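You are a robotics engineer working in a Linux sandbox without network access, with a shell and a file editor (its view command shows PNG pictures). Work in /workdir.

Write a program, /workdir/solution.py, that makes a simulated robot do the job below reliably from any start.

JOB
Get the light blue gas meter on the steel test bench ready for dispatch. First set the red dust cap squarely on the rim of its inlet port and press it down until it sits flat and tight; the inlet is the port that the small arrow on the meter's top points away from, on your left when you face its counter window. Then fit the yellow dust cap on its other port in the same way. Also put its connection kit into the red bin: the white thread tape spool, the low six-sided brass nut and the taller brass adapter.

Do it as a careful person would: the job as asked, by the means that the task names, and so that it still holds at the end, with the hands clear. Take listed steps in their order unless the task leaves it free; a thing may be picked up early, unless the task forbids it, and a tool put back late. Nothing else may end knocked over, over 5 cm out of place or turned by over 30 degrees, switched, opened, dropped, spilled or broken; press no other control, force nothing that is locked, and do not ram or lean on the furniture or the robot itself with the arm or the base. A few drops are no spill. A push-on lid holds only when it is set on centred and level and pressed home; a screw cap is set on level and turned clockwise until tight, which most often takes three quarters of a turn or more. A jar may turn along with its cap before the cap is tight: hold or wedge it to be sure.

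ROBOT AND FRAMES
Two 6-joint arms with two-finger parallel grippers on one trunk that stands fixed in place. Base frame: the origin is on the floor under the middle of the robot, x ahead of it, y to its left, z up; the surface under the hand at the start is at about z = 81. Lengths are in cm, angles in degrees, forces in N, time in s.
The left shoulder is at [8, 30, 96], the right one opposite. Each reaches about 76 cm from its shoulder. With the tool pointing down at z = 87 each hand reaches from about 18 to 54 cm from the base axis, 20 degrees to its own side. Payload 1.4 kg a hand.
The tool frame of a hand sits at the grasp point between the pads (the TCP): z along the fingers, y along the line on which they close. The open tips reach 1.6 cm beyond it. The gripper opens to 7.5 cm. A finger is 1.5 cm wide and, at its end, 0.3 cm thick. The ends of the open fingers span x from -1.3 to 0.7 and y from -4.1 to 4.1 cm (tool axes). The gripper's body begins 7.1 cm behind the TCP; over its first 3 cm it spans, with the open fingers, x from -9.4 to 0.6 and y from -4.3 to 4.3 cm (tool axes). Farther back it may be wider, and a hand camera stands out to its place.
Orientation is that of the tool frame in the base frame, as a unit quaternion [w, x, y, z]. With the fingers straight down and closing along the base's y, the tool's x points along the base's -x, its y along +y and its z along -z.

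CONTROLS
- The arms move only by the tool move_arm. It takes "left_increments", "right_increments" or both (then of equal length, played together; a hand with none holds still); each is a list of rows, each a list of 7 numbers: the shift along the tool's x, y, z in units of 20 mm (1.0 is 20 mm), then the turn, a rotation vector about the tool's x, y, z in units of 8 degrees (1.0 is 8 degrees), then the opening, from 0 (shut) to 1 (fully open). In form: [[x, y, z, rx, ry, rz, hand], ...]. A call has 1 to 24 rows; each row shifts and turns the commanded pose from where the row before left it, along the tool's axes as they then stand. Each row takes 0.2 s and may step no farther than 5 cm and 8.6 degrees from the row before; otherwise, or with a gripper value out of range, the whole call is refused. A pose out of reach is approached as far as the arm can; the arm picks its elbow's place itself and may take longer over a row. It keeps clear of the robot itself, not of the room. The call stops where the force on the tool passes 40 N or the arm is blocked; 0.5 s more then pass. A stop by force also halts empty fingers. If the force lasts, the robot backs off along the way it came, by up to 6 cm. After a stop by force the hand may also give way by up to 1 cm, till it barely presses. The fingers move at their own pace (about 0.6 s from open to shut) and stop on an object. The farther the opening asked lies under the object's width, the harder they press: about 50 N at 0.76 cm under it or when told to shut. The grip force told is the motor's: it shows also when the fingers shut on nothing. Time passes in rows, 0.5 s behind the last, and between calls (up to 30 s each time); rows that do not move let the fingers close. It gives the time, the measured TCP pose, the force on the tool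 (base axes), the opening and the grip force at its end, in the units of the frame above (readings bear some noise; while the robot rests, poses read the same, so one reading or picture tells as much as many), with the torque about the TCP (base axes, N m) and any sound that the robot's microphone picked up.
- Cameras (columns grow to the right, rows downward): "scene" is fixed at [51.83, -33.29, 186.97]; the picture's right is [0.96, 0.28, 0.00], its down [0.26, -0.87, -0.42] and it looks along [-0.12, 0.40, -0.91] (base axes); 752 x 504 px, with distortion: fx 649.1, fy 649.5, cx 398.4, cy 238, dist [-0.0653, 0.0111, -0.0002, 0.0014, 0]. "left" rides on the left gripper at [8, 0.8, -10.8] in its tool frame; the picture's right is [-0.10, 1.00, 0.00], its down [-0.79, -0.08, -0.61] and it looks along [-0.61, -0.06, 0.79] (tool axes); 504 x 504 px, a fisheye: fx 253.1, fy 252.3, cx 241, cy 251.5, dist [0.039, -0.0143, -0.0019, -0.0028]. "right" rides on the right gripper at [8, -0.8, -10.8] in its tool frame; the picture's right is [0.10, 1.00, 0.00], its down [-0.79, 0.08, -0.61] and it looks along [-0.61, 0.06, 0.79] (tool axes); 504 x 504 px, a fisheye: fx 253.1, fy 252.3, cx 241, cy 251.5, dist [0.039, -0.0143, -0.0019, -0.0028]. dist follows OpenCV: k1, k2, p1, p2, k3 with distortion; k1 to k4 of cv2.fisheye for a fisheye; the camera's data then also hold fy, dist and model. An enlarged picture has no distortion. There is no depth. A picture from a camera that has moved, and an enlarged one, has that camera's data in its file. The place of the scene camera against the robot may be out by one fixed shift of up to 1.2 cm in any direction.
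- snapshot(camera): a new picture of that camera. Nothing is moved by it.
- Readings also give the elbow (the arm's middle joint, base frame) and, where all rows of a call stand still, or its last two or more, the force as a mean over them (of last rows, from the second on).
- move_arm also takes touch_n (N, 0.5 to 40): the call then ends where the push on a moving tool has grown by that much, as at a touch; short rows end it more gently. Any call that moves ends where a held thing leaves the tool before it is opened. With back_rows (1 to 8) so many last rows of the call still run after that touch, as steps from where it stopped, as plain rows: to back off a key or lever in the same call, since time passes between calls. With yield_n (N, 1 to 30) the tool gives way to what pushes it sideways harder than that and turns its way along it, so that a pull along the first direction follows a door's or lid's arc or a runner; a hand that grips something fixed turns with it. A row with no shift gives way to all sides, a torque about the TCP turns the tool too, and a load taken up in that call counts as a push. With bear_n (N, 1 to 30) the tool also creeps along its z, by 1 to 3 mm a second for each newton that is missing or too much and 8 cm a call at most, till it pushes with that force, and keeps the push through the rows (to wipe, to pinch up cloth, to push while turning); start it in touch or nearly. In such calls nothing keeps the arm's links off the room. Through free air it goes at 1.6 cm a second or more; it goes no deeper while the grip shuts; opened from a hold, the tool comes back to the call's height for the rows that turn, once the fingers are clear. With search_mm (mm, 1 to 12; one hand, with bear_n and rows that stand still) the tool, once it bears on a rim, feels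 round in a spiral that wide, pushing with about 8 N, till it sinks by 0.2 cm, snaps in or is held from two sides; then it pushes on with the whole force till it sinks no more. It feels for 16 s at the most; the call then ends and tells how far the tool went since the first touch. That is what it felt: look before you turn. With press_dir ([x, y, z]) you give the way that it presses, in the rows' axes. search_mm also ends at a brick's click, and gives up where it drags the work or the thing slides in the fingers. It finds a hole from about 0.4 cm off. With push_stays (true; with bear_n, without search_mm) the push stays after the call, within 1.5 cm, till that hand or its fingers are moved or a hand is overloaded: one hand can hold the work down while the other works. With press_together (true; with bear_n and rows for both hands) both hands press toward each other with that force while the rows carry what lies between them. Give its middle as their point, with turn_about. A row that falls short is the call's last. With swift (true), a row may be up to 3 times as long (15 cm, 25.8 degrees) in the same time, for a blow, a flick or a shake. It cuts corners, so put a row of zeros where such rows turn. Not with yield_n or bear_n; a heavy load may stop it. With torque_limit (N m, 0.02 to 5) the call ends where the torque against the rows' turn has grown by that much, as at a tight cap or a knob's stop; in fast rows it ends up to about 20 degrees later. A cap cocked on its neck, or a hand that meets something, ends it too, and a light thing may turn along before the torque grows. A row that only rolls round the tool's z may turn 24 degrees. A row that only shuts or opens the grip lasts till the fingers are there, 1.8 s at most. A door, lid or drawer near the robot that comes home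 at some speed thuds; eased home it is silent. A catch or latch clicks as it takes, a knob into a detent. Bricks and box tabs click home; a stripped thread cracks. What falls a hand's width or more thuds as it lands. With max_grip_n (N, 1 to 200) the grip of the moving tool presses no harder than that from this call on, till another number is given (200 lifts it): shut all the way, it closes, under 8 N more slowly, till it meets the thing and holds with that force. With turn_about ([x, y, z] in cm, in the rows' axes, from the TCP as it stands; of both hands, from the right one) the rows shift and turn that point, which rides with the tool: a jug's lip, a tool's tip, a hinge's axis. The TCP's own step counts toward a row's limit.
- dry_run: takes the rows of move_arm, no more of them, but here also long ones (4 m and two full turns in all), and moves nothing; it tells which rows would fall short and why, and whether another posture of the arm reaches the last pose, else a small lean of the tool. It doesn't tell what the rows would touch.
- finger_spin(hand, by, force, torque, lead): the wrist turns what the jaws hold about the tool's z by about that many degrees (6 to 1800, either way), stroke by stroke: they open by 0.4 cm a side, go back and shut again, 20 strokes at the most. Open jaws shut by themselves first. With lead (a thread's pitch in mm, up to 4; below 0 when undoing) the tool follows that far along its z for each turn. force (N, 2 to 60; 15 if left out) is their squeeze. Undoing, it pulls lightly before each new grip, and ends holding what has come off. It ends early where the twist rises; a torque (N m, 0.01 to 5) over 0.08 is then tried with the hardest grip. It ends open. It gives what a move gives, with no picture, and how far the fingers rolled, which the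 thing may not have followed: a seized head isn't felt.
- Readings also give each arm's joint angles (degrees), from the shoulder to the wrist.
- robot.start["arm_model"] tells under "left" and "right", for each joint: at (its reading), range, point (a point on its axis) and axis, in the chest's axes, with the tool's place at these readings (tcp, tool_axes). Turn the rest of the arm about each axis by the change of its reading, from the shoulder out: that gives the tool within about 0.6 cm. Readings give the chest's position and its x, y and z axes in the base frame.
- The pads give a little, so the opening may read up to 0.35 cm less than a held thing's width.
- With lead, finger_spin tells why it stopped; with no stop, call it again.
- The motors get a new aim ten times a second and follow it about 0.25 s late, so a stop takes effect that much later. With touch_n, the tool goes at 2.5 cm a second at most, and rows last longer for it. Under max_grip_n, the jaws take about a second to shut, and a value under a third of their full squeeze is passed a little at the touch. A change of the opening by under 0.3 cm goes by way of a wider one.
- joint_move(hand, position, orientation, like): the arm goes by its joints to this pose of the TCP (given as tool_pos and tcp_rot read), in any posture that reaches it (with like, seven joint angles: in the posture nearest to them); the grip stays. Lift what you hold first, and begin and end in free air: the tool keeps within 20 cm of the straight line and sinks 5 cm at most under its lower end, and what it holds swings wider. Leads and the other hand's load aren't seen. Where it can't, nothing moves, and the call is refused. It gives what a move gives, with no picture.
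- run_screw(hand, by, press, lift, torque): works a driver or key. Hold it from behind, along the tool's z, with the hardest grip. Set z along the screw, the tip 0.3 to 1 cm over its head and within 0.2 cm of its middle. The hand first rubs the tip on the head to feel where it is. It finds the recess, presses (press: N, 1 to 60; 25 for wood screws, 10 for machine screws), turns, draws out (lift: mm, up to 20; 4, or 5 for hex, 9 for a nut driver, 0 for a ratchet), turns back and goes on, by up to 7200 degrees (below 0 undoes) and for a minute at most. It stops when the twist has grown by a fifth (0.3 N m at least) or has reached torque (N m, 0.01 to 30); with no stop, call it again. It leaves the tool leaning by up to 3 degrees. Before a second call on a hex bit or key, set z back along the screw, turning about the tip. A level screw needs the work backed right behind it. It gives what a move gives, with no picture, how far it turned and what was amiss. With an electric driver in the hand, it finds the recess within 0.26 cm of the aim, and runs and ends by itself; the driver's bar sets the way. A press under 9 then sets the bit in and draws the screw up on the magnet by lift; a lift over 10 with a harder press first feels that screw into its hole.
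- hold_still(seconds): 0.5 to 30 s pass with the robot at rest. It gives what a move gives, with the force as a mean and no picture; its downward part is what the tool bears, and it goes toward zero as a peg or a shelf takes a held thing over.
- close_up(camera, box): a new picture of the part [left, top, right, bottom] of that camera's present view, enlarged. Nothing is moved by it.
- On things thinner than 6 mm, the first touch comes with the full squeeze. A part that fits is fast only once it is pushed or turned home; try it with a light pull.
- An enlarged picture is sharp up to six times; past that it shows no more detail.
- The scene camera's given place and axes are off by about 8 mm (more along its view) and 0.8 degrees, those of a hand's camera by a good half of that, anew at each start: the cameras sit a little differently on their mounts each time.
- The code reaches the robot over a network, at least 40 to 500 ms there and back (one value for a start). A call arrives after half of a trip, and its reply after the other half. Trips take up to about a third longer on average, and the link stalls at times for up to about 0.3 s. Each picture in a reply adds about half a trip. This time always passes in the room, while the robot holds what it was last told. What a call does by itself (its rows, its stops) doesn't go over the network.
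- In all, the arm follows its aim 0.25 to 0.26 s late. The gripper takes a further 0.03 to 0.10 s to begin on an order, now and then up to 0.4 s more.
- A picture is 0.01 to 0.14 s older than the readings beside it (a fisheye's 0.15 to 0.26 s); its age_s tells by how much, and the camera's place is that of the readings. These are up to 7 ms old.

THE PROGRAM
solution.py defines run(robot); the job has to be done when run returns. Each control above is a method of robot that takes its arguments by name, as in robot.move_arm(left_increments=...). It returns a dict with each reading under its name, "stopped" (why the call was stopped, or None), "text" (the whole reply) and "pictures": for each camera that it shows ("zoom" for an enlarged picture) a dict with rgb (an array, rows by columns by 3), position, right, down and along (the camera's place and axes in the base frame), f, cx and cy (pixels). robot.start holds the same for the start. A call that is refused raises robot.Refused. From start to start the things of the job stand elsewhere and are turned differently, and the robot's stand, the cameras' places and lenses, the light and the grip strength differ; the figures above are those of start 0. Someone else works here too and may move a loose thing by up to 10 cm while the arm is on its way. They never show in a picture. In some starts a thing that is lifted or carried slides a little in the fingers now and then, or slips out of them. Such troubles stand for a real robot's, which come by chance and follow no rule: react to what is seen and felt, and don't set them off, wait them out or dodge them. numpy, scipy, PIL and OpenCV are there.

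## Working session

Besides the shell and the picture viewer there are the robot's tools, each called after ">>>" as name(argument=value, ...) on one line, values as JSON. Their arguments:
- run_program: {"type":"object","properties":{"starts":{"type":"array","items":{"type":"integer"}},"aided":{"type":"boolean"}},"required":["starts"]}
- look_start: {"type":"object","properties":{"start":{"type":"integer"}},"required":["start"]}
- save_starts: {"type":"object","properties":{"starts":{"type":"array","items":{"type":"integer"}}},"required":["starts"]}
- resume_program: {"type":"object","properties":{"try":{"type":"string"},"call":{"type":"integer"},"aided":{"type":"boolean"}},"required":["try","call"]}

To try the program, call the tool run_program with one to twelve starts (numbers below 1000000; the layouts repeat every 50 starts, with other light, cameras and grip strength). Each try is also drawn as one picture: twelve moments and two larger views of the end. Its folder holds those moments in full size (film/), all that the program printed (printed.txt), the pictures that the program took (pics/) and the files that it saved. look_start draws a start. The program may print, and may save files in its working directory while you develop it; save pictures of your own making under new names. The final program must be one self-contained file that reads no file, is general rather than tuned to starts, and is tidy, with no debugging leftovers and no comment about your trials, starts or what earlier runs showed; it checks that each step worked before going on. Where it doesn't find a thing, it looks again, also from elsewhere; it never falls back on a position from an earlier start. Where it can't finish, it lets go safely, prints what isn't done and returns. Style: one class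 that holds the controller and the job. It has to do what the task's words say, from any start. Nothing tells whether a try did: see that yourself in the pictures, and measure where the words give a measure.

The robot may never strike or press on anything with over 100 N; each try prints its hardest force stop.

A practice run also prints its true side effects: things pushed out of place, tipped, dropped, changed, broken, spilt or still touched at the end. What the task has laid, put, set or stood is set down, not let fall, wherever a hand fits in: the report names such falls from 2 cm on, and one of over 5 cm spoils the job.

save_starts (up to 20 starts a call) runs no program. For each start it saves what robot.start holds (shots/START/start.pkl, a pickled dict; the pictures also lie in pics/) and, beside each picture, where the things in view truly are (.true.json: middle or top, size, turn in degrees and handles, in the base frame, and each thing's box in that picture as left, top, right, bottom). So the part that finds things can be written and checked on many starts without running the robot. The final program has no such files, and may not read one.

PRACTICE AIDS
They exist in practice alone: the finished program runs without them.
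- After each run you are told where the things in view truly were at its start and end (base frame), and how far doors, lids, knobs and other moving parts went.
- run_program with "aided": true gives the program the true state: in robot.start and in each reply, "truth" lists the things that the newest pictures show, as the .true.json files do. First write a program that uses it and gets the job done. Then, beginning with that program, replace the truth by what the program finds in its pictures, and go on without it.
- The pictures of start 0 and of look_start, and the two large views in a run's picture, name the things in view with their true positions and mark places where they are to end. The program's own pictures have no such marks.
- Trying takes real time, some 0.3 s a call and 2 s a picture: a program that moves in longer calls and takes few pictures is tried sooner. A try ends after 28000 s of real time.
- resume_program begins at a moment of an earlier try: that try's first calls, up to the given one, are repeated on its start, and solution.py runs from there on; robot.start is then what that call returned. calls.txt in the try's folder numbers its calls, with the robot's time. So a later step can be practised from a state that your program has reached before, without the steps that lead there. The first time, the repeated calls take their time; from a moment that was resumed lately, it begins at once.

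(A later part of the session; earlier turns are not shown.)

```bash
cd /workdir; sed -n 1,410p src/g_job.py
```

```text
# ---------------------------------------------------------------- the job

class Job:
    """Moves the arms, keeps track of the things and does the job. A step that fails raises RuntimeError."""

    def __init__(self, robot):
        self.robot = robot
        self.reading = robot.start
        self.snapped = False
        self.aim = {hand: self.joints(hand) for hand in SIDE}  # the joint angles last commanded
        self.slack = {hand: np.zeros(6) for hand in SIDE}  # the part of the command that friction has taken up
        self.sag = {hand: np.zeros(6) for hand in SIDE}  # by how much more the joints trail it in free air
        self.opening = dict.fromkeys(SIDE, FULL_OPENING)
        self.held = dict.fromkeys(SIDE)
        self.skew = {hand: np.eye(3) for hand in SIDE}  # the true tool axes in those that the motors tell
        self.doubt = {hand: 3.5 ** 2 * np.eye(3) for hand in SIDE}  # the covariance of the skew
        self.levelled = {hand: self.pose(hand)[1] for hand in SIDE}  # the tool axes at which it was last learnt
        self.mount = {hand: np.zeros(3) for hand in SIDE}
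        self.lenses = {camera: make_view(picture) for camera, picture in robot.start['pictures'].items()}
        self.gains = {camera: white_balance(lens.rgb) for camera, lens in self.lenses.items()}
        self.shapes = dict(SHAPES)
        self.things = {}
        self.upset = set()  # things that may not stand the right way up
        self.evidence = {}  # how sure it is which way round the meter and the bin stand
        self.capped = []
        self.stowed = {}  # where the things in the bin stand, in the bin's own frame
        self.bench = BENCH  # as the readings of the hand at work have it
        self.edge = None

    # ------------------------------------------------------------ moving

    def pose(self, hand):
        w, x, y, z = self.reading[hand + '_tcp_rot']
        return np.array(self.reading[hand + '_tool_pos']), Rotation.from_quat([x, y, z, w]).as_matrix()

    def joints(self, hand):
        return inverse(hand, *self.pose(hand))

    def play(self, hand, path):
        """Command the tool through the poses of these joint angles."""
        path = np.array(path)
        while len(path):
            piece = np.vstack([self.aim[hand], path[:24]])
            for step in np.diff(piece, axis=0):
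                self.slack[hand] = np.clip(self.slack[hand] + step, -FRICTION, FRICTION)
            positions, frames = forward(hand, piece)[:2]
            shifts = np.einsum('nji,nj->ni', frames[:-1], np.diff(positions, axis=0)) / 2
            turns = to_vector(np.swapaxes(frames[:-1], 1, 2) @ frames[1:]) / 8
            rows = np.c_[shifts, turns, np.full(len(shifts), self.opening[hand] / FULL_OPENING)]
            self.reading = self.robot.move_arm(**{hand + '_increments': rows.tolist()})
            self.snapped |= any(line.startswith('heard') and 'snap' in line for line in self.reading['text'].splitlines())
            stopped, held = self.reading['stopped'] or '', self.held[hand]
            self.aim[hand] = self.joints(hand) if stopped else path[len(rows) - 1]
            if held and ('left the tool' in stopped or self.reading[hand + '_opening'] < held.width - 1.0):
                self.held[hand] = None
                raise RuntimeError(f'the {held.name} slipped out of the fingers')
            if stopped and 'left the tool' not in stopped:
                raise RuntimeError(stopped)
            path = path[length(path - self.aim[hand]).argmin():] if stopped else path[len(rows):]

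    def set_fingers(self, hand, opening):
        self.opening[hand] = min(opening, FULL_OPENING)
        self.play(hand, [self.aim[hand]] * 4)

    def spheres(self, hand, opening):
        """The hand as it truly stands, in the tool frame that the motors tell."""
        spheres = hand_spheres(hand, opening)
        spheres[:, :3] = spheres[:, :3] @ self.skew[hand].T
        return spheres

    def solids(self, without=()):
        """What is known to stand in the room, the bench first. A bin that is left out keeps its walls."""
        edge = self.edge or 36
        back = max([edge + 27 if self.edge else 80] + [thing.origin[0] + 9 for thing in self.things.values()])
        solids = [solid((edge + 50, 0), (50, 150), 50, self.bench), solid((back + 20, 0), (20, 150), self.bench, 150),
                  solid((2, 0), (11, 38), 80, 95)]
        for name, thing in self.things.items():
            at, yaw, model, z = thing.origin, thing.yaw, self.shapes[name], thing.origin[2]
            if name == 'meter':
                solids += [solid(at, model.half, self.bench, z, yaw, 1.5), solid(at, (10.7, 7.7), z - 15, z - 12, yaw),
                           solid(self.place(name, [0, -9, 0]), (7, 2), z - 11, z - 2.2, yaw)]
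                solids += [solid(self.port(port), (2.2, 2.2), z, z + 3.9, corner=2.2)
                           for port in PORTS if port not in without]
            elif name not in without:
                solids.append(solid(at, model.half, z, z + model.height, yaw, 0 if name == 'bin' else model.half[0]))
            elif name == 'bin':
                solids += [solid(self.place(name, [x, y, 0]), half, z, z + top, yaw) for x, y, half, top in BIN_WALLS]
        return solids

    def travel(self, hand, position, frame):
        """Go to a pose by a way that keeps clear of everything known, and over the bench with a load."""
        spheres = self.spheres(hand, max(self.reading[hand + '_opening'], self.opening[hand]))
        held = self.held[hand]
        if held:
            spheres = np.vstack([spheres, load_spheres(held)])
        goal = inverse(hand, position, frame)
        if not reachable(goal, 0.3):
            raise RuntimeError('a pose is out of reach')
        for margin, least_x in ((3.5, self.edge + 2 if held and self.edge else 0), (3.5, 0), (1.5, 0)):
            route = plan_path(hand, self.joints(hand), goal, spheres, self.solids(), margin, least_x)
            if route is not None:
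                break
        else:
            raise RuntimeError('there is no free way')
        self.play(hand, np.vstack([joint_path([self.aim[hand], *route[1:]], 2.3), goal]))
        if np.any(np.abs(self.aim[hand] - self.joints(hand)) > FRICTION + MOST_LEAD / 2):
            self.aim[hand] = self.joints(hand) + self.slack[hand]
        self.sag[hand] = self.aim[hand] - self.slack[hand] - self.joints(hand)
        if length(self.pose(hand)[0] - position) > 3:
            raise RuntimeError('the arm did not arrive')

    def creep(self, hand, position, frame, tolerance=0.12, calls=6):
        """Go straight to a nearby pose and close in on it, taking up each joint's friction. Returns the miss."""
        if not reachable(inverse(hand, position, frame), 0.3):
            raise RuntimeError('a pose is out of reach')
        before, wanted, sag = None, None, self.sag[hand]
        for call in range(calls + 1):
            joints = self.joints(hand)
            here, axes, joint_axes, joint_points = forward(hand, joints)
            miss = np.r_[position - here, to_vector(frame @ axes.T)] * [1, 1, 0.5, 0.03, 0.03, 0.03]
            if call:
                sag = self.sag[hand] + np.clip(self.aim[hand] - self.slack[hand] - joints - self.sag[hand],
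                                               -MOST_LEAD, MOST_LEAD)
                self.sag[hand] = sag if length(position - here) < 0.25 else self.sag[hand]
            if call == calls or (length(miss[:3]) < tolerance and length(miss[3:]) < 0.04):
                return length(miss[:3])
            if call:
                jacobian = np.c_[np.radians(np.cross(joint_axes, here - joint_points)) * [1, 1, 0.5], joint_axes * 0.03].T
                change = np.linalg.solve(jacobian.T @ jacobian + 0.05 ** 2 * np.eye(6), jacobian.T @ miss)
                damping = np.where(change * self.slack[hand] < 0, 0.04 + 0.25 * FRICTION, 0.04)
                change = 0.85 * np.linalg.solve(jacobian.T @ jacobian + np.diag(damping ** 2), jacobian.T @ miss)
                stuck = (np.abs(joints - before) < 0.3 * np.abs(wanted)) & (change * wanted > 0)
                line = joint_path([joints, joints + change], 1.0)
            else:
                shares = np.linspace(0, 1, int(length(miss * [1, 1, 2, 6, 6, 6])) + 2)[1:, None]
                line = inverse(hand, here + shares * (position - here), to_matrix(shares * miss[3:] / 0.03) @ axes)
                change, stuck = line[-1] - joints, 0
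            slack = np.where(np.abs(change) > 0.03, np.sign(change) * FRICTION * (1 + 0.25 * stuck), self.slack[hand])
            before, wanted = joints, change
            self.play(hand, joint_path([self.aim[hand], *(line + sag + slack)], 2.3))

    def rise(self, hand, height):
        """Lift the tool as steeply as the arm can."""
        position, frame = self.pose(hand)
        for step in np.arange(height, 0, -1):
            higher = position + step * (UP + slant(hand, position, frame, step))
            if reachable(inverse(hand, higher, frame), 0.35):
                self.creep(hand, higher, frame, calls=1)
                return

    def is_parked(self, hand):
        return length(self.pose(hand)[0] - PARKED * [1, SIDE[hand], 1]) < 3

    def park(self, *hands):
        for hand in hands:
            if not self.is_parked(hand) and not self.held[hand]:
                self.travel(hand, PARKED * [1, SIDE[hand], 1], attitude(0, 45 * SIDE[hand]))

    # ------------------------------------------------------------ choosing poses

    def grips(self, hand, name):
        """For each of TILTS, at heading 0: the tool's axes, and the way from the TCP to a gripped thing's origin."""
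        frames = attitude(TILTS, 0)
        levers = frames @ PAD
        levers[:, 2] = (frames @ TIP_CORNER)[:, 2] - self.shapes[name].grip.height
        return frames @ self.skew[hand].T, levers

    def present_grip(self, hand, leans=(0,)):
        """The same for the thing in the hand, held upright or leaning toward the hand by these angles."""
        held = self.held[hand]
        across = unit(np.array([0, 1, 0]) - held.axis[1] * held.axis)
        swings = turn(1, -np.array(leans))
        frames = swings @ np.array([np.cross(across, held.axis), across, held.axis])
        dips = held.shape.half[0] * np.abs(swings[:, 2, 0]) + held.shape.height * np.maximum(-swings[:, 2, 2], 0)
        return frames, frames @ held.offset - np.outer(dips, UP)

    def rate(self, hand, grips, target, opening, without, rises, enough=2.0):
        """Score each grip at each of HEADINGS by the room that the hand has at these rises over the target."""
        swings = turn(2, HEADINGS)
        frames = swings @ grips[0][:, None]
        positions = target - np.einsum('hij,gj->ghi', swings, grips[1])
        steps = slant(hand, positions, frames, rises[-1])
        joints = [inverse(hand, positions + rise * UP + max(rise, 0) * steps, frames) for rise in rises]
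        at_target = joints[rises.index(0)]
        room = np.where(reachable(at_target, 0.7) & reachable(joints[-1], 0.6), enough, NO_GOOD)
        spheres = self.spheres(hand, opening)
        body = spheres[(spheres[:, 2] < -7.5) | (spheres[:, 0] < -4.5)]
        bench, *others = self.solids(without)
        others = [other for other in others if distance_to([other], target) < 35]
        for angles in joints:
            live = room > LEAST_ROOM
            room[live] = np.minimum.reduce([room[live], clearance(hand, angles[live], spheres, others),
                                            clearance(hand, angles[live], body, [bench])])
        strain = 0.004 * np.abs(at_target[..., 4] - 90) + 1.5 * ~reachable(at_target)
        score = np.where(room > LEAST_ROOM, room - strain, NO_GOOD)
        return SimpleNamespace(positions=positions, frames=frames, ways=UP + steps, score=score)

    def best(self, hand, rating, what, inertia=0.0):
        """The best pose of a rating and its way up. Inertia is the cost of each degree that the hand must turn."""
        turns = length(to_vector(self.pose(hand)[1].T @ rating.frames.reshape(-1, 3, 3))).reshape(rating.score.shape)
        index = np.unravel_index((rating.score - inertia * turns).argmax(), turns.shape)
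        if rating.score[index] < NO_GOOD / 2:
            raise RuntimeError(f'there is no room for the hand at the {what}')
        return rating.positions[index], rating.frames[index], rating.ways[index]

    def viewpoint(self, hand, name, attempt):
        """A pose from which the hand's camera sees a thing well; each attempt looks from another side."""
        target = self.things[name].origin + UP * self.shapes[name].height / 2
        radial = np.degrees(np.arctan2(target[1] - 30 * SIDE[hand], target[0] - 6))
        wanted_slope, wanted_range = {'meter': (28, 24), 'bin': (55, 28)}.get(name, (48, 23))
        slope, below, swing, distance = (grid.ravel() for grid in np.meshgrid(
            np.arange(20, 71, 7), (14, 22, 30, 38), np.arange(-50, 51, 10), np.arange(20, 45, 4)))
        frames = attitude(52 - slope + below, radial + swing) @ self.skew[hand].T
        eyes = target - distance[:, None] * (turn(2, radial + swing) @ turn(1, slope))[..., 0]
        positions = eyes - frames @ self.lenses[hand].eye
        joints = inverse(hand, positions, frames)
        cost = (np.abs(slope - wanted_slope) / 10 + np.abs(below - 22) / 12 + np.abs(distance - wanted_range) / 5
                + np.abs(swing - (0, 30, -30)[attempt % 3]) / 20 + 99 * ~reachable(joints, 0.8))
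        cost += 2 * np.maximum(0, 6 - clearance(hand, joints, self.spheres(hand, FULL_OPENING), self.solids()))
        if name not in ('meter', 'bin'):
            sight = np.linspace(eyes, target, 10)[:-1]
            cost += 3 * np.maximum(0, 2.5 - distance_to(self.solids((name, 'bin')), sight).min(0))
        if self.held[hand] and self.edge:
            cost += np.maximum(0, self.edge + 3 - positions[:, 0]) / 2
        return positions[cost.argmin()], frames[cost.argmin()]

    # ------------------------------------------------------------ the cameras

    def corrected(self, camera, view):
        """Put a hand camera's view where the camera truly is."""
        if camera in SIDE:
            lens = self.lenses[camera]
            frame = view.axes @ lens.axes.T
            view.pivot = view.eye - frame @ lens.eye
            frame = frame @ self.skew[camera]
            view.eye, view.axes = view.pivot + frame @ (lens.eye + self.mount[camera]), frame @ lens.axes
        return view

    def snapshot(self, camera):
        view = make_view(self.robot.snapshot(camera=camera)['pictures'][camera])
        view.rgb *= self.gains[camera]
        return self.corrected(camera, view)

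    def zoom(self, camera, whole, middle, radius):
        """An enlarged picture of the part of a camera's view that shows a ball round a point."""
        pixels = project(whole, middle + radius * np.vstack([whole.axes.T, -whole.axes.T]))
        box = np.clip([pixels.min(0), pixels.max(0)], 0, whole.rgb.shape[1::-1])
        view = make_view(self.robot.close_up(camera=camera, box=box.astype(int).ravel().tolist())['pictures']['zoom'])
        view.rgb *= self.gains[camera]
        return view

    def close_up(self, camera, middle, radius):
        """A close-up of a place in the room; None if it is out of the camera's view."""
        whole = SimpleNamespace(**vars(self.lenses[camera]))
        if camera in SIDE:
            position, frame = self.pose(camera)
            whole.eye, whole.axes = position + frame @ whole.eye, frame @ whole.axes
        whole = self.corrected(camera, whole)
        if inside(whole, project(whole, middle)) and unit(middle - whole.eye) @ whole.axes[:, 2] > 0.6:
            return self.corrected(camera, self.zoom(camera, whole, middle, radius))
        return None

    def in_tool_frame(self, hand, view):
        position, frame = self.pose(hand)
        view.eye, view.axes = (view.eye - position) @ frame, frame.T @ view.axes
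        return view

    def calibrate(self, hand):
        """Learn how a hand's camera sits from its own fingers, seen against changing backgrounds on the way to park."""
        self.play(hand, [self.aim[hand]])
        self.lenses[hand] = self.in_tool_frame(hand, make_view(self.robot.snapshot(camera=hand)['pictures'][hand]))
        brightest = 0
        for place, heading in ((CLEAR, 0), (CLEAR, 25), (PARKED, 45), (PARKED, 90), (PARKED, 10), (PARKED, 45)):
            goal = inverse(hand, place * [1, SIDE[hand], 1], attitude(0, heading * SIDE[hand]))
            self.play(hand, joint_path([self.aim[hand], goal, goal], 2.3))
            view = self.in_tool_frame(hand, self.zoom(hand, self.lenses[hand], np.zeros(3), 6.5))
            view.rgb = brightest = np.maximum(brightest, view.rgb)
            shift = mount_error(view) if heading == 45 else None
            if shift is not None:
                self.mount[hand] = shift
                return
        print(f'the {hand} camera could not be checked against its fingers')

    def level(self, hand, fit):
        """Learn the hand's skew from how an upright thing seems to lean, and correct the fit by it."""
        view = fit.view
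        frame = view.axes @ self.lenses[hand].axes.T
        lean = np.degrees(np.cross(fit.axes[:, 2], UP))[:2]
        noise = 0.6 ** 2 * np.eye(2) + (fit.axes @ fit.covariance[3:, 3:] @ fit.axes.T)[:2, :2]
        turned = length(to_vector(self.levelled[hand].T @ frame))
        doubt = self.doubt[hand] + np.hypot(0.7, 0.03 * turned) ** 2 * np.eye(3)
        gain = doubt @ frame[:2].T @ np.linalg.inv(frame[:2] @ doubt @ frame[:2].T + noise)
        self.skew[hand] = self.skew[hand] @ to_matrix(gain @ lean)
        self.doubt[hand], self.levelled[hand] = doubt - gain @ frame[:2] @ doubt, frame
        correction = to_matrix(frame @ gain @ lean)
        fit.origin, view.eye = view.pivot + (np.array([fit.origin, view.eye]) - view.pivot) @ correction.T
        fit.axes, view.axes = correction @ fit.axes, correction @ view.axes

    # ------------------------------------------------------------ finding things

    def place(self, name, offset):
        """A point given in a thing's own frame."""
        thing = self.things[name]
        return thing.origin + turn(2, thing.yaw) @ offset

    def port(self, port):
        """The middle of a port's foot on the meter's top."""
        return self.place('meter', [PORTS[port], 0, 0])

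    def match(self, view, model, origin, yaw, reach):
        """The best fit of a shape near a place; any yaw is tried if none is given."""
        if not model.period:
            yaws = [yaw or 0]
        else:
            yaws = np.arange(0, model.period, 7.5) if yaw is None else yaw + np.arange(-10, 11, 5)
        by_hand = hasattr(view, 'pivot')
        spread = min(reach / length(origin - view.eye), 0.2)
        ranges = 1 + spread * np.linspace(-1, 1, 2 * int(spread / 0.035) + 3) if by_hand else [1]
        poses = [(view.eye + (origin - view.eye) * r, turn(2, y)) for r in ranges for y in yaws]
        lean = 4 if by_hand else 0.5
        fit = best_fit(view, model, poses, reach, lean)
        if model is self.shapes['meter']:
            return both_ports(view, fit, lean)
        if by_hand and 0.33 < fit.support < 0.65:
            return max(fit, best_fit(view, model, *rolled(view, fit), lean), key=lambda fit: fit.support)
        return fit

    def support_in_sight(self, name, view, fit):
        """A fit's support without the parts of the outline that the meter and the bin's walls hide."""
        if name in ('meter', 'port', 'bin'):
            return fit.support
        rays = fit.points + unit(view.eye - fit.points) * np.arange(0.6, 40, 0.3)[:, None, None]
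        clear = distance_to(self.solids((*CAPS, *KIT, *PORTS, 'bin'))[1:], rays).min(0) > 0
        return fit.hits[clear].mean() if clear.mean() > 0.25 else 0

    def is_credible(self, name, view, fit):
        """Whether a fit shows the thing itself, rather than something else that has some of its edges."""
        if fit.shown < 0.6 or fit.axes[2, 2] < 0.97 or fit.tint < fit.shape.tint:
            return False
        if max(fit.support, self.support_in_sight(name, view, fit) - 0.05) < fit.shape.support:
            return False
        rivals = [rival for rival in LOOKALIKES if rival != name] if name in LOOKALIKES and fit.support < 0.65 else []
        return all(self.match(view, self.shapes[rival], fit.origin, None, 1.5).support < fit.support for rival in rivals)

    def examine(self, name, camera, origin, yaw, reach):
        """Fit a thing's shape to a close-up of a place. Returns the fit, or None if the thing is not there."""
        model = self.shapes[name]
        radius = length([*model.half, model.height / 2]) + 0.6 * reach
        view = self.close_up(camera, origin + UP * model.height / 2, radius)
        if view is None:
            return None
        models = [SHAPES[name], *UPSET_SHAPES[name]] if name in self.upset else [model]
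        fits = (self.match(view, model, origin, yaw, reach) for model in models)
        fits = [fit for fit in fits if self.is_credible(name, view, fit)]
        if not fits:
            return None
        fit = max(fits, key=lambda fit: np.sum(fit.hits - 0.45))
        if camera == 'scene':
            ray = fit.origin - view.eye
            fit.origin = view.eye + ray * (origin[2] - view.eye[2]) / ray[2]
        fit.view, fit.rise = view, fit.origin[2] - origin[2]
        return fit if abs(fit.rise) < 3.5 else None

    def record(self, name, camera, fit):
        """Take a fit as the thing's place; False if it is the meter and its arrow cannot be read."""
        if camera in SIDE and name != 'bin' and abs(fit.shape.rotation[2, 2]) > 0.5:
            self.level(camera, fit)
        yaw = np.degrees(np.arctan2(fit.axes[1, 0], fit.axes[0, 0]))
        if name in ('meter', 'bin'):
            evidence = (arrow_match if name == 'meter' else lip_match)(fit.view, fit.origin, yaw)
            evidence *= 0 if name == 'meter' and arrow_hidden(fit) else 0.3 if self.held.get(camera) else 1
            if name in self.things and abs(wrap(yaw - self.things[name].yaw, 180)) < 45:
                evidence += self.evidence[name] * np.sign(90 - abs(wrap(yaw - self.things[name].yaw)))
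            if name == 'meter' and abs(evidence) < 0.2:
                return False
            self.evidence[name] = min(abs(evidence), 0.45)
            yaw += 0 if evidence > 0 else 180
        self.things[name], self.shapes[name] = SimpleNamespace(origin=fit.origin, yaw=yaw), fit.shape
        if name == 'bin':
            for item, offset in self.stowed.items():
                self.things[item].origin = self.place('bin', offset)
        foot = fit.origin[2] - METER_HEIGHT * (name == 'meter')
        if abs(foot - self.bench) < 4 and name not in self.stowed:
            for other, thing in self.things.items():
                if other != name and not (name == 'bin' and other in self.stowed):
                    thing.origin = thing.origin + UP * (foot - self.bench)
            self.bench = foot
        return True

    def confirm(self, name, camera, reach=2.0):
        """Measure a thing anew where it was last seen; False if it is not there."""
        thing = self.things[name]
        yaw_known = self.shapes[name].period > 60 and name not in self.upset
        fit = self.examine(name, camera, thing.origin, thing.yaw if yaw_known else None, reach)
        return bool(fit) and self.record(name, camera, fit)

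    def scan(self, name, camera, view):
        """Search a whole picture for a thing: on the bench, and for what may have fallen, on the meter too."""
        model = self.shapes[name]
        places = spots(view, model, self.bench + METER_HEIGHT * (name == 'meter'), 5)
        if name in self.things:
            places.sort(key=lambda place: length(place - self.things[name].origin))
        if name in CAPS and 'meter' in self.things:
            top = self.things['meter'].origin
            places += [place for place in spots(view, model, top[2], 5) if length(place - top) < 13]
        fits = []
        for place in places:
            fit = self.examine(name, camera, place, None, 1.5 + 0.5 * model.half[1])
            if fit and fit.support > fit.shape.support + 0.07:
```

```bash
cd /workdir; sed -n 411,820p src/g_job.py
```

```text
                fits.append(fit)
                if fit.support > fit.shape.support + 0.17:
                    break
        return bool(fits) and self.record(name, camera, max(fits, key=lambda fit: fit.support))

    def survey(self, *names):
        """Look for things with the scene camera and, failing that, along the bench with the hands' cameras."""
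        self.park(*SIDE)
        view = self.snapshot('scene')
        missing = [name for name in names if not self.scan(name, 'scene', view)]
        for hand in sorted(SIDE, reverse=any(name in CAPS for name in missing)):
            for position, tilt, heading in LOOKOUTS:
                if missing and not any(self.held.values()):
                    self.travel(hand, np.array(position) * [1, SIDE[hand], 1], attitude(tilt, heading * SIDE[hand]))
                    view = self.snapshot(hand)
                    missing = [name for name in missing if not self.scan(name, hand, view)]
            self.park(hand)

    def locate(self, name, wanted_hand=None):
        """Measure a thing and its neighbours from close by, searching if need be. Returns the hand used."""
        for attempt in range(3):
            if attempt == 1 or name not in self.things:
                self.survey(name)
            if name not in self.things:
                break
            hand = wanted_hand or ('left' if self.things[name].origin[1] > -3 else 'right')
            self.park(*(other for other in SIDE if other != hand))
            self.travel(hand, *self.viewpoint(hand, name, attempt))
            if name not in ('meter', 'bin'):
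                for other in self.things.keys() - {name, 'bin', *self.stowed}:
                    if length(self.things[other].origin - self.things[name].origin) < 16:
                        self.confirm(other, hand, 4.0)
            if self.confirm(name, hand, 4.0) or self.scan(name, hand, self.snapshot(hand)):
                return hand
        raise RuntimeError(f'the {name} is nowhere to be seen')

    def find_edge(self, hand, name):
        """Measure the bench's front edge from beside a thing that has just been located."""
        for attempt in range(1, 4):
            self.edge = front_edge(self.snapshot(hand), self.things[name].origin)
            if self.edge:
                return
            self.travel(hand, *self.viewpoint(hand, name, attempt))

    def inspect_grip(self, hand, needed=True):
        """See how the held cap sits between the fingers."""
        held = self.held[hand]
        position, frame = self.pose(hand)
        origin = position + frame @ held.offset
        upright = frame @ self.present_grip(hand)[0][0].T
        view = self.close_up(hand, origin + upright[:, 2] * 0.8, 3.6)
        poses = [(view.eye + (origin - view.eye) * r, upright @ turn(1, pivot))
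                 for r in (0.94, 0.97, 1, 1.03, 1.06) for pivot in (0, -6, 6, -14, 14, -25, 25, -40, 40)]
        fit = best_fit(view, held.shape, poses, 1.2, lean=5)
        if fit.support > 0.4:
            told = view.axes @ self.lenses[hand].axes.T @ self.skew[hand].T
            held.offset, held.axis = (fit.origin - view.pivot) @ told, fit.axes[:, 2] @ told
        elif needed:
            raise RuntimeError(f'the {held.name} does not sit properly in the fingers')

    # ------------------------------------------------------------ picking and putting

    def rate_pick(self, hand, name, origin):
        grip = self.shapes[name].grip
        under = [port for port in PORTS if 'meter' in self.things and length(self.port(port) - origin) < 4.5]
        rating = self.rate(hand, self.grips(hand, name), origin, grip.width + 2.6, (name, *under), (0, 2.5, 5, 10))
        if grip.period:
            rating.score -= 0.04 * np.abs(wrap(HEADINGS - self.things[name].yaw, grip.period))
        return rating

    def pick(self, hand, name, wishes):
        """Take up a thing that has just been located, with the tilt that suits both it and the wishes' scores."""
        model, tilt = self.shapes[name], None
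        self.upset.discard(name)
        for look in range(4):
            origin = self.things[name].origin
            rating = self.rate_pick(hand, name, origin)
            rooms = rating.score.max(1)
            if tilt is None or rooms[tilt] < 0:
                tilt = (np.minimum(rooms, wishes) + 0.2 * (rooms + wishes) - 0.004 * TILTS).argmax()
            rating.score[np.arange(len(TILTS)) != tilt] = NO_GOOD
            position, frame, way = self.best(hand, rating, name, 0.01 * (look > 0))
            hover = position + way * np.clip(3.6 + origin[2] - (position + frame @ self.lenses[hand].eye)[2], 6, 10)
            here, axes = self.pose(hand)
            if look == 3 or (look and length(here - hover) < 1.5 and length(to_vector(frame.T @ axes)) < 3):
                break
            self.opening[hand] = min(model.grip.width + 2.6, FULL_OPENING)
            self.travel(hand, hover, frame)
            if not self.confirm(name, hand, 3.0):
                raise RuntimeError(f'the {name} is no longer where it was')
        self.creep(hand, position + 3 * way, frame, 0.2)
        if self.creep(hand, position, frame) > 0.45:
            raise RuntimeError(f'the hand does not get to the {name}')
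        self.set_fingers(hand, 0)
        width = self.reading[hand + '_opening']
        if not 0.8 < width < 2 * model.half[0] + 0.3:
            raise RuntimeError(f'the fingers missed the {name}')
        position, frame = self.pose(hand)
        del self.things[name]
        self.held[hand] = SimpleNamespace(name=name, shape=model, width=width, axis=frame[2], source=origin,
                                          offset=(origin - position) @ frame * [1, 0, 1])
        self.rise(hand, 6)

    def rate_puts(self, hand, name, grips, places):
        """Rate the grips for setting a thing down at each of the (origin, merit) places."""
        ratings, walls = [], self.solids(('bin', name))[1:]
        for origin, merit in places:
            beneath = [item for item in self.stowed if self.things[item].origin[2] + self.shapes[item].height < origin[2] + 0.2]
            rating = self.rate(hand, grips, origin, self.shapes[name].grip.width + 0.8, ('bin', name, *beneath), (0, 2, 5, 10), 1.1)
            passing = origin + rating.ways * max(self.bench + 8 - origin[2], 4)
            rating.score += np.where(distance_to(walls, passing) > self.shapes[name].half[0] + 0.3, merit, NO_GOOD)
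            ratings.append(vars(rating))
        return SimpleNamespace(**{key: np.concatenate([rating[key] for rating in ratings], 1) for key in ratings[0]})

    def bin_places(self, name, step, drops):
        """Where a thing can go in the bin: on the floor, toward an end, else squarely on the spool, else on what is there."""
        radius, places = self.shapes[name].half[0], []
        for x in np.arange(-3, 3.1, step):
            for y in np.arange(-4.5, 4.6, step):
                room = min(5.2 - abs(x), y + 7.1, 6.5 - y) - radius
                gaps = {item: length(at[:2] - [x, y]) - self.shapes[item].half[0] - radius for item, at in self.stowed.items()}
                tops = [self.stowed[item][2] + self.shapes[item].height for item, gap in gaps.items() if gap < 0.2]
                left_free = np.hypot(abs(x) + 1.5, y - 3.2) - 5.5 if name != KIT[-1] else 0
                merit = min(room, 0.8, *gaps.values()) - 0.8 + 0.7 * min(left_free, 0)
                if room > 0.2:
                    places.append(([x, y, max(tops)], -2.5) if tops else ([x, y, BIN_FLOOR], merit))
        if list(self.stowed) == ['tape']:
            places.append((self.stowed['tape'] + UP * self.shapes['tape'].height, -0.7))
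        return [(self.place('bin', place) + UP * drop, merit + DROPS[drop])
                for place, merit in places for drop in drops if place[2] + drop < HIGHEST_RELEASE]

    def bench_places(self, near):
        """Free places along the bench's front edge, those near a point preferred."""
        rows = self.edge + np.array([5, 9]) if self.edge else [near[0]]
        places = [np.array([x, y, self.bench]) for x in rows for y in np.arange(-48, 49, 4)]
        return [(place, -0.01 * length(place - near)) for place in places if distance_to(self.solids()[1:], place) > 5]

    def plan_put(self, hand, places, what, lean=0):
        """The best pose for setting the held thing down at one of the places, and its way up."""
        rating = self.rate_puts(hand, self.held[hand].name, self.present_grip(hand, lean + LEANS), places)
        rating.score -= 0.05 * np.abs(LEANS)[:, None]
        return self.best(hand, rating, what, 0.002)

    def put(self, hand, position, frame, way):
        """Lower the held thing along a way until it stands, let go and lift the hand."""
        held = self.held[hand]
        self.creep(hand, position + 9 * way, frame, 0.2, 3)
        self.creep(hand, position + 3 * way, frame, 0.2, 3)
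        self.creep(hand, position - 0.3 * UP, frame, 0.15, 3)
        if self.pose(hand)[0][2] > position[2] + 1.2:
            raise RuntimeError(f'something is in the way of the {held.name}')
        self.let_go(hand, 0.9)
        self.creep(hand, position + 10 * way, frame, calls=1)

    def let_go(self, hand, gap):
        """Stop pushing the held thing down, then open the fingers by a gap."""
        self.play(hand, [self.joints(hand)] * 2)
        held, self.held[hand] = self.held[hand], None
        position, frame = self.pose(hand)
        self.things[held.name] = SimpleNamespace(origin=position + frame @ held.offset, yaw=0.0)
        self.set_fingers(hand, self.reading[hand + '_opening'] + gap)

    def put_on_bench(self, hand, places, lean=0):
        position, frame, way = self.plan_put(hand, places, 'bench', lean)
        self.travel(hand, position + 9 * way, frame)
        self.put(hand, position, frame, way)

    # ------------------------------------------------------------ the caps

    def rate_port(self, hand, port, grips):
        """Rate the grips for holding a cap just over a port's rim, with some reach to spare."""
        rating = self.rate(hand, grips, self.port(port) + UP * (RIM + 0.5), 5.6, (port, *CAPS), (-0.5 - SKIRT, 0, 2, 4))
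        rating.score -= 0.06 * np.maximum(50 - inverse(hand, rating.positions, rating.frames)[..., 2], 0)
        return rating

    def rests_on(self, cap, port):
        offset = self.things[cap].origin - self.port(port) - UP * (RIM - SKIRT)
        return length(offset[:2]) < 0.9 and abs(offset[2]) < 0.7

    def fetch_cap(self, hand, cap, helper, wishes):
        """Take up a located cap with a tilt that the wishes allow; the helper first moves it if it lies badly."""

        def worth(origin):
            return np.minimum(self.rate_pick(hand, cap, origin).score.max(1), wishes).max()

        origin = self.things[cap].origin
        present = worth(origin)
        if present < min(0.5, wishes.max() - 0.3):
            places = [(place, merit + min(worth(place), 1.2)) for place, merit in self.bench_places(origin)]
            places = [(place, merit) for place, merit in places if merit > max(present, NO_GOOD / 2) + 0.2]
            if places:
                self.pick(helper, cap, self.rate_puts(helper, cap, self.grips(helper, cap), places).score.max(1))
                self.put_on_bench(helper, places)
                helper = None
        if helper != hand:
            self.locate(cap, hand)
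        self.pick(hand, cap, wishes)

    def locate_upright(self, cap):
        """Locate a cap; if it lies on its back or stands on its edge, tip it over until it is upright."""
        for _ in range(4):
            hand = self.locate(cap)
            if self.edge is None:
                self.find_edge(hand, cap)
            if self.shapes[cap] is SHAPES[cap]:
                return hand
            on_back = self.shapes[cap].rotation[2, 2] < -0.5
            self.fetch_cap(hand, cap, hand, np.where(TILTS > 72, TILTS / 8 - 8.6, NO_GOOD) if on_back else 0 * TILTS + 2)
            places = [(place + UP, merit) for place, merit in self.bench_places(self.held[hand].source)]
            self.put_on_bench(hand, places, -128 if on_back else -45)
            self.upset.add(cap)
        raise RuntimeError(f'the {cap} does not come upright')

    def measure_port(self, hand, port, reach):
        """Fit the port's thread in a close-up and shift the meter to match."""
        meter = self.things['meter']
        fit = self.examine('port', hand, self.port(port), meter.yaw, reach)
        if not fit:
            raise RuntimeError(f'the {port} is not where it was')
        self.level(hand, fit)
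        meter.origin = meter.origin + fit.origin - self.port(port)

    def seat(self, hand, port):
        """Hook the held cap's near edge over the port's rim, level it so that it sinks on, and let go."""
        self.locate('meter', hand)
        self.inspect_grip(hand)
        position, frame, way = self.best(hand, self.rate_port(hand, port, self.present_grip(hand)), port)
        ahead = heading_of(frame)
        swing = turn(2, np.degrees(np.arctan2(ahead[1], ahead[0])))
        lowest_look = np.clip(self.port(port)[2] + 1.8 - (position + frame @ self.lenses[hand].eye)[2], 1.0, 4.5)

        def over_rim(height, beyond=0.0, lean=0.0):
            (grip,), (lever,) = self.present_grip(hand, [lean])
            target = self.port(port) + UP * (RIM + height) + (way - UP) * max(height - 1, 0) + ahead * beyond
            return target - swing @ lever, swing @ grip

        def has_room(lean):
            joints = inverse(hand, *over_rim(-0.8, 0, lean))
            room = clearance(hand, joints, self.spheres(hand, 4.3), self.solids((port, *CAPS)))
            return reachable(joints, 0.5) and room > LEAST_ROOM

        def depth():
            here, axes = self.pose(hand)
            return RIM - (here + axes @ self.held[hand].offset - self.port(port))[2]

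        self.travel(hand, *over_rim(max(lowest_look, 3.0)))
        self.measure_port(hand, port, 1.5)
        for beyond in (0, -0.15, 0.15, -0.3):
            self.creep(hand, *over_rim(lowest_look))
            self.inspect_grip(hand)
            self.measure_port(hand, port, 0.4)
            lean = next(filter(has_room, (8, 6, 4, 2)), 0)
            self.creep(hand, *over_rim(0.3, beyond - 0.7, lean), 0.08, 5)
            for pose in ((-0.9, beyond - 0.7, lean), (-1.0, beyond + 0.3, lean), (-0.8, beyond + 0.15)):
                self.creep(hand, *over_rim(*pose), 0.1, 2)
            if depth() > 0.4:
                here, axes = self.pose(hand)
                self.creep(hand, here - UP * (SKIRT + 0.1 - depth()), axes, 0.1, 3)
                self.inspect_grip(hand, needed=False)
            if depth() > 0.8:
                self.let_go(hand, 1.4)
                self.rise(hand, 5)
                return
            self.creep(hand, *over_rim(0.6), calls=2)
        raise RuntimeError(f'the cap does not slip over the {port}')

    def press(self, hand, cap, port):
        """Press the middle of the seated cap with the shut fingertips until it snaps home."""
        frames = attitude(TILTS, 0)
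        grips = frames @ self.skew[hand].T, frames @ TIP_CORNER

        def on_top():
            rating = self.rate(hand, grips, self.things[cap].origin + UP * SHAPES[cap].height, 0.8, (port, cap), (0, 4))
            rating.score -= 0.1 * np.maximum(TILTS - 74, 0)[:, None]
            return self.best(hand, rating, cap, 0.01)

        for force in (18, 24, 30):
            position, frame, way = on_top()
            self.opening[hand] = 0.8
            self.travel(hand, position + 4 * way, frame)
            if not self.confirm(cap, hand, 1.0) or not self.rests_on(cap, port):
                raise RuntimeError(f'the {cap} does not sit squarely on the {port}')
            position, frame, way = on_top()
            self.creep(hand, position + 0.4 * UP, frame, 0.08)
            self.creep(hand, position - 0.3 * UP, frame, calls=2)
            here, axes, joint_axes, joint_points = forward(hand, self.joints(hand))
            arms = np.cross(here + axes @ TIP_CORNER - joint_points, -UP) / 100
            stroke = np.degrees(np.sum(arms * joint_axes, 1) * force / STIFFNESS)
            shares = np.r_[np.linspace(0.1, 1, 10), 1, 1, 1, np.linspace(0.9, 0, 10)]
            self.play(hand, self.aim[hand] + shares[:, None] * stroke)
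            self.rise(hand, 4)
            if self.snapped:
                return
        raise RuntimeError(f'the {cap} does not snap home')

    def fit_cap(self, cap, port):
        self.locate('meter', 'right')
        wishes = {hand: self.rate_port(hand, port, self.grips(hand, cap)).score.max(1) - 0.04 * np.maximum(TILTS - 68, 0)
                  for hand in SIDE}
        hand = 'right' if wishes['right'].max() > min(0.6, wishes['left'].max() - 0.5) else 'left'
        helper = self.locate_upright(cap)
        if self.rests_on(cap, port):
            hand = helper
        else:
            self.snapped = False
            self.fetch_cap(hand, cap, helper, wishes[hand])
            self.seat(hand, port)
        self.press(hand, cap, port)
        del self.things[cap]
        self.capped.append(port)
        self.shapes['meter'] = meter_shape(self.capped)

    # ------------------------------------------------------------ the kit

    def note_stowed(self, name):
        """Note where a thing stands in the bin; False if it is not in there."""
        box = self.things['bin']
        offset = (self.things[name].origin - box.origin) @ turn(2, box.yaw)
        self.stowed.pop(name, None)
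        if np.all(np.abs(offset) < [5.2, 7.2, 5]):
            self.stowed[name] = offset
        return name in self.stowed

    def check_stowed(self, hand, name):
        """Look for a thing that was let go in the bin. Where the walls hide it, it must not show anywhere else."""
        self.locate('bin', hand)
        if not self.confirm(name, hand):
            self.park(hand)
            if not self.examine(name, 'scene', self.things[name].origin, None, 3.0):
                self.survey(name)
        if not self.note_stowed(name):
            raise RuntimeError(f'the {name} is not in the bin')

    def stow(self, name):
        self.locate('bin', 'left')
        if name not in self.things:
            self.survey(name)
        if name in self.things and self.note_stowed(name):
            return
        hand = self.locate(name)
        if self.note_stowed(name):
            return
        places = self.bin_places(name, 1.5, (0, 1.4, 2.8))
        self.pick(hand, name, self.rate_puts(hand, name, self.grips(hand, name), places).score.max(1))
        self.locate('bin', hand)
        for look in range(4):
            position, frame, way = self.plan_put(hand, self.bin_places(name, 0.75, DROPS), 'bin')
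            if look == 3 or (look and length(self.pose(hand)[0] - position - 10 * way) < 3):
                break
            self.travel(hand, position + 10 * way, frame)
            if not self.confirm('bin', hand):
                raise RuntimeError('the bin is no longer where it was')
        self.put(hand, position, frame, way)
        self.note_stowed(name)
        self.check_stowed(hand, name)

    # ------------------------------------------------------------ the whole job

    def get_clear(self, hand):
        """Get a hand empty and away from the things, setting down what it holds."""
        if self.held[hand]:
            self.rise(hand, 6)
            self.put_on_bench(hand, self.bench_places(self.held[hand].source))
        elif not self.is_parked(hand):
            self.set_fingers(hand, self.reading[hand + '_opening'] + 1.5)
            self.rise(hand, 6)

    def succeeds(self, what, step, *arguments):
        try:
            step(*arguments)
        except (RuntimeError, self.robot.Refused) as trouble:
            print(f'{what}: {trouble}')
            return False
        return True

    def attempt(self, what, step, *arguments, times=ATTEMPTS):
        """Try a step until it works, getting the hands clear after each failure."""
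        for _ in range(times):
            if self.succeeds(what, step, *arguments):
                return True
            self.upset |= {what} & UPSET_SHAPES.keys()
            for hand in SIDE:
                any(self.succeeds(f'{hand} hand', self.get_clear, hand) for _ in range(3))
        return False

    def prepare(self):
        for hand in SIDE:
            self.calibrate(hand)
        self.survey('meter', 'bin', *CAPS, *KIT)

    def run(self):
        undone = []
        self.attempt('looking round', self.prepare)
        for cap, port in CAPS.items():
            if undone or not self.attempt(cap, self.fit_cap, cap, port):
                undone.append(f'the {cap} is not on the {port}')
        self.attempt('meter', self.locate, 'meter', 'left', times=1)
        for name in KIT:
            if not self.attempt(name, self.stow, name):
                undone.append(f'the {name} is not in the bin')
        if not self.attempt('parking', self.park, *SIDE):
            undone.append('the hands are not parked')
        print('Not done: ' + '; '.join(undone) if undone else 'The meter is capped and its kit is in the bin.')


def run(robot):
    Job(robot).run()
```

```bash
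cd /workdir; cat dev/audit.py; cat dev/wrap.py; ls runs | tail -20; awk 'length>120 {print FILENAME": "FNR": "length}' src/*.py; python -m pyflakes solution.py 2>&1 | head; python -m flake8 --version 2>&1 | head -2
```

```text
import sys,glob,pickle,re,numpy as np
np.set_printoptions(suppress=True,precision=1,linewidth=200)
for d in sorted(glob.glob(f'/workdir/runs/{sys.argv[1]}_start*')):
    L=pickle.load(open(d+'/log.pkl','rb')); T=open(d+'/log.txt').read().splitlines()
    call={int(m[2]):int(m[1]) for l in T for m in [re.match(r'\[(\d+) \d+\]\s+fit#(\d+)',l)] if m}
    last={}; moves=[]; caps={}
    for i,e in enumerate(L):
        for t in e['truth']:
            if 'foot_top_z' not in t: continue
            c=np.array(t['centre'])
            if t['name'] in('gas meter','flat-cell bin'):
                p=last.get(t['name'])
                if p is not None and np.linalg.norm(c-p[0])>0.25: moves.append(f"{t['name'][-5:]} {c-p[0]} calls {p[1]}-{call.get(i)}")
                last[t['name']]=(c,call.get(i),t['yaw'])
            if t['name']=='dust cap' and c[2]>100:
                m=last['gas meter']; a=np.radians(m[2]); o=(c-m[0])[:2]@np.array([[np.cos(a),-np.sin(a)],[np.sin(a),np.cos(a)]])
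                if abs(abs(o[0])-6.5)<0.4 and c[2]<108.8: caps['in' if o[0]<0 else 'out']=(c[2],t['tilt'],caps.get('in' if o[0]<0 else 'out',(0,0,call.get(i)))[2])
    txt='\n'.join(T)
    seats=[len(re.findall('fit#\d+ port',s.split('== press')[0]))-1 for s in txt.split('== seat')[1:]]
    press=[len(re.findall('\] travel',s.split('==')[0])) for s in txt.split('== press')[1:]]
    tilts=re.findall(r'== seat (\w)',txt),[re.findall(r'tilt (\d+)',s.split('seated')[0])[-1] for s in txt.split('== seat')[1:]]
    print(d.split('start')[1],'caps',caps,'snaps',txt.count('heard: snap'),'seat looks',seats,'press',press,tilts,'surveys',txt.count('== survey'),moves,set(re.findall('heard: (.*)',txt))-{'snap'} or '')

# ================= development logging only
import pickle, functools, time as _time, traceback
np.set_printoptions(suppress=True, linewidth=220, precision=2)
_LOG = []; _J = []; _TRUTH = {}; _NAMES = {'meter': 'gas meter', 'bin': 'flat-cell bin', 'tape': 'thread tape', 'nut': 'union nut', 'adapter': 'brass adapter', 'red cap': 'dust cap', 'yellow cap': 'dust cap'}
class _Spy:
    def __init__(s, robot): s._r = robot; s.start = robot.start; s.Refused = robot.Refused; s.truth = []; s.take(robot.start)
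    def take(s, r):
        t = r.get('truth') or []
        t = t['things'] if isinstance(t, dict) else t
        if t: s.truth = t
        return r
    def __getattr__(s, k):
        f = getattr(s._r, k)
        def g(**kw):
            r = s.take(f(**kw)); s.n = s.__dict__.get('n', 0) + 1
            for l in r['text'].splitlines():
                if l.startswith('heard'): print('     ', l)
            return r
        return g
def _true(name, near):
    c = [t for t in _J[0].robot.truth if t['name'] == _NAMES.get(name, 'gas meter') and 'foot_top_z' in t]
    if not c: return ''
    t = min(c, key=lambda t: length(np.array(t['centre']) - near)); o = np.array([*t['centre'][:2], t['foot_top_z'][0]])
    if t['name'] == 'gas meter':
        o = o + turn(2, t['yaw']) @ [0, 1.6, 24.57]
        if name != 'meter': o = min((o + turn(2, t['yaw']) @ [x, 0, 0] for x in (-6.5, 6.5)), key=lambda p: length(p - near))
    return f"err {(near - o).round(1)} ty{t['yaw']:.0f} tt{t['tilt']}"
def _say(*a): print(f"[{_J[0].robot.__dict__.get('n', 0)} {_J[0].reading['time']:.0f}]", *a)
_best_fit = best_fit
def best_fit(view, shape, poses, reach, lean):
    f = _best_fit(view, shape, poses, reach, lean); name = ([k for k, v in SHAPES.items() if v.parts is shape.parts] + ['meter'])[0]; rest = {1: '', -1: ' UPSIDE', 0: ' SIDE'}[round(shape.rotation[2, 2])]
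    v = dict(vars(view)); v['rgb'] = cv2.imencode('.jpg', np.clip(view.rgb, 0, 255).astype(np.uint8), [cv2.IMWRITE_JPEG_QUALITY, 97])[1]
    _LOG.append(dict(name=name, rest=rest, view=v, origin=f.origin, axes=f.axes, support=f.support, truth=_J[0].robot.truth, guess=poses[len(poses) // 2], reach=reach, capped=list(_J[0].capped)))
    _say(f"  fit#{len(_LOG)-1} {name}{rest} {'scene' if view.eye[2] > 150 else 'hand'} {f.origin.round(1)} y{np.degrees(np.arctan2(f.axes[1,0], f.axes[0,0])):.0f} ln {np.degrees(np.cross(f.axes[:,2], UP))[:2].round(0)} sup {f.support:.2f} t{f.tint:.2f}", _true(name, f.origin))
    return f
def _desc(job, hand):
    p, F = job.pose(hand); F = F @ job.skew[hand]
    return f"{hand[0]} at {p.round(1)} tilt {np.degrees(np.arccos(-F[2,2])):.0f} hd {np.degrees(np.arctan2(-F[0,1], F[1,1])):.0f} op {job.reading[hand+'_opening']}"
def _hook(name, after=None, before=None):
    f = getattr(Job, name)
    @functools.wraps(f)
    def g(s, *a, **k):
        n0 = s.robot.__dict__.get('n', 0)
        if before: before(s, a)
        r = f(s, *a, **k)
        if after: after(s, a, r, s.robot.__dict__.get('n', 0) - n0)
        return r
    setattr(Job, name, g)
_hook('travel', lambda s, a, r, n: _say('travel', _desc(s, a[0])))
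_hook('creep', lambda s, a, r, n: _say(f'  creep {n}', _desc(s, a[0]), 'miss', s.pose(a[0])[0] - a[1], 'lead', (s.aim[a[0]] - s.joints(a[0])).round(1)))
_hook('calibrate', lambda s, a, r, n: _say('mount', a[0], s.mount[a[0]], n))
_hook('level', lambda s, a, r, n: _say('     skew', to_vector(s.skew[a[0]]).round(1), '->', a[1].origin))
_hook('find_edge', lambda s, a, r, n: _say('edge', s.edge))
_hook('best', lambda s, a, r, n: _say('  best', a[2], 'score %.2f' % a[1].score.max(), r[0], r[2]))
_hook('set_fingers', lambda s, a, r, n: _say('fingers', _desc(s, a[0])))
_hook('inspect_grip', lambda s, a, r, n: _say('  grip', s.held[a[0]].offset, s.held[a[0]].axis))
for _n in ('fetch_cap', 'seat', 'press', 'stow', 'pick', 'put', 'survey', 'locate', 'get_clear', 'fit_cap'):
    _hook(_n, before=lambda s, a, _n=_n: _say('==', _n, *[x for x in a if isinstance(x, (str, list))]))
_SERVO = []; _play = Job.play
def _logged_play(s, hand, path):
    a0, j0 = np.array(s.aim[hand]), s.joints(hand)
    try: _play(s, hand, path)
    finally: _SERVO.append((s.robot.__dict__.get('n', 0), hand, a0, j0, np.array(path), s.joints(hand), np.array(s.reading[hand + '_contact_force']), s.reading[hand + '_opening'], bool(s.held[hand])))
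Job.play = _logged_play
_sight = Job.support_in_sight
def _logged_sight(s, name, view, fit):
    r = _sight(s, name, view, fit)
    if abs(r - fit.support) > 0.02: _say('     in sight %.2f' % r)
    return r
Job.support_in_sight = _logged_sight
_arrow = arrow_match
def arrow_match(*a):
    m = _arrow(*a); _say('     arrow %.2f' % m); return m
_edge = front_edge
def front_edge(view, near):
    v = dict(vars(view)); v['rgb'] = cv2.imencode('.jpg', np.clip(view.rgb, 0, 255).astype(np.uint8), [cv2.IMWRITE_JPEG_QUALITY, 97])[1]
    _LOG.append(dict(name='edge', view=v, origin=near, truth=_J[0].robot.truth)); return _edge(view, near)
_lip = lip_match
def lip_match(*a):
    m = _lip(*a); _say('     lip %.2f' % m); return m
def run(robot):
    job = Job(_Spy(robot)); _J.append(job)
    try: job.run()
    except Exception: print(traceback.format_exc())
    finally: pickle.dump(_LOG, open('log.pkl', 'wb')); pickle.dump(_SERVO, open('servo.pkl', 'wb'))
_let_go = Job.let_go
def _logged_let_go(s, hand, gap):
    h = s.held[hand]; p, F = s.pose(hand)
    if h.name in CAPS and p[2] > 100:
        o = p + F @ h.offset; port = min(PORTS, key=lambda k: length(s.port(k) - o))
        _say('seated', h.name, 'off', o - s.port(port) - UP * RIM, 'axis', F @ h.axis)
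    _let_go(s, hand, gap)
Job.let_go = _logged_let_go
025_start68
026_start0
026_start7
027_start0
027_start7
028_start1
028_start3
028_start8
029_start102
029_start104
029_start105
029_start106
029_start109
029_start111
029_start112
029_start113
029_start114
029_start115
029_start117
029_start119
src/b_camera.py: 8: 121
src/c_shapes.py: 11: 125
src/c_shapes.py: 14: 121
src/e_fit.py: 116: 121
src/f_arm.py: 70: 122
src/f_arm.py: 97: 123
src/f_arm.py: 107: 125
src/f_arm.py: 121: 128
src/f_arm.py: 129: 126
src/g_job.py: 52: 122
src/g_job.py: 129: 122
src/g_job.py: 344: 121
src/g_job.py: 518: 128
src/g_job.py: 519: 132
src/g_job.py: 526: 126
src/g_job.py: 531: 127
src/g_job.py: 618: 121
src/g_job.py: 708: 121
python3.13: No module named pyflakes
python3.13: No module named flake8
```

```bash
cd /workdir; ls runs/029_start104 runs/029_start102 | head -40; grep -n -B12 -A8 "no longer" runs/029_start102/log.txt | cut -c1-200
```

```text
runs/029_start102:
calls.txt
film
film.png
log.pkl
log.txt
pics
printed.txt
servo.pkl
solution.py

runs/029_start104:
calls.txt
film
film.png
log.pkl
log.txt
pics
printed.txt
servo.pkl
solution.py
269-[234 373] travel l at [57.  23.4 99.2] tilt 24 hd -7 op 4.66
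270-[235 373]   fit#67 bin hand [63.8 23.1 81.6] y-1 ln [0. 2.] sup 0.64 t0.97 err [-0.2 -0.2  0.6] ty0 tt0
271-[235 373]   fit#68 bin hand [63.9 23.1 81.5] y-1 ln [-0.  2.] sup 0.66 t0.98 err [-0.1 -0.2  0.5] ty0 tt0
272-[235 373]      lip 0.47
273-[235 373] == locate adapter
274-[237 380] travel l at [47.5 43.8 94.3] tilt 24 hd 19 op 4.66
275-[238 380]   fit#69 adapter hand [51.1 45.8 81.4] y15 ln [-0. -0.] sup 0.84 t0.96 err [-0.3  0.   0.4] ty-44 tt0
276-[238 380]      skew [ 3.1  0.4 -2.4] -> [51.16 45.79 81.37]
277-[238 380] == pick left adapter
278-[238 380]   best adapter score 2.00 [50.67 45.66 85.77] [0. 0. 1.]
279-[239 386] travel l at [50.4 45.5 91.8] tilt 32 hd 15 op 4.85
280-[240 386]   fit#70 adapter hand [52.6 41.7 78. ] y22 ln [ 0. -0.] sup 0.28 t0.94 err [ 2.8  2.1 -3. ] ty-42 tt0
281:adapter: the adapter is no longer where it was
282-[240 386] == get_clear left
283-[241 389] fingers l at [50.5 45.6 91.7] tilt 32 hd 15 op 6.35
284-[242 391]   creep 1 l at [50.6 45.7 97.4] tilt 32 hd 15 op 6.35 miss [ 0.19  0.06 -0.23] lead [-0.3 -1.3 -0.5  0.1 -0.7  0.1]
285-[242 391] == get_clear right
286-[242 391] == stow adapter
287-[242 391] == locate bin left
288-[243 396] travel l at [56.9 23.5 99.8] tilt 26 hd -7 op 6.35
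289-[244 396]   fit#71 bin hand [63.9 22.8 81.5] y-1 ln [-0.  2.] sup 0.67 t1.00 err [-0.1 -0.5  0.5] ty0 tt0
```

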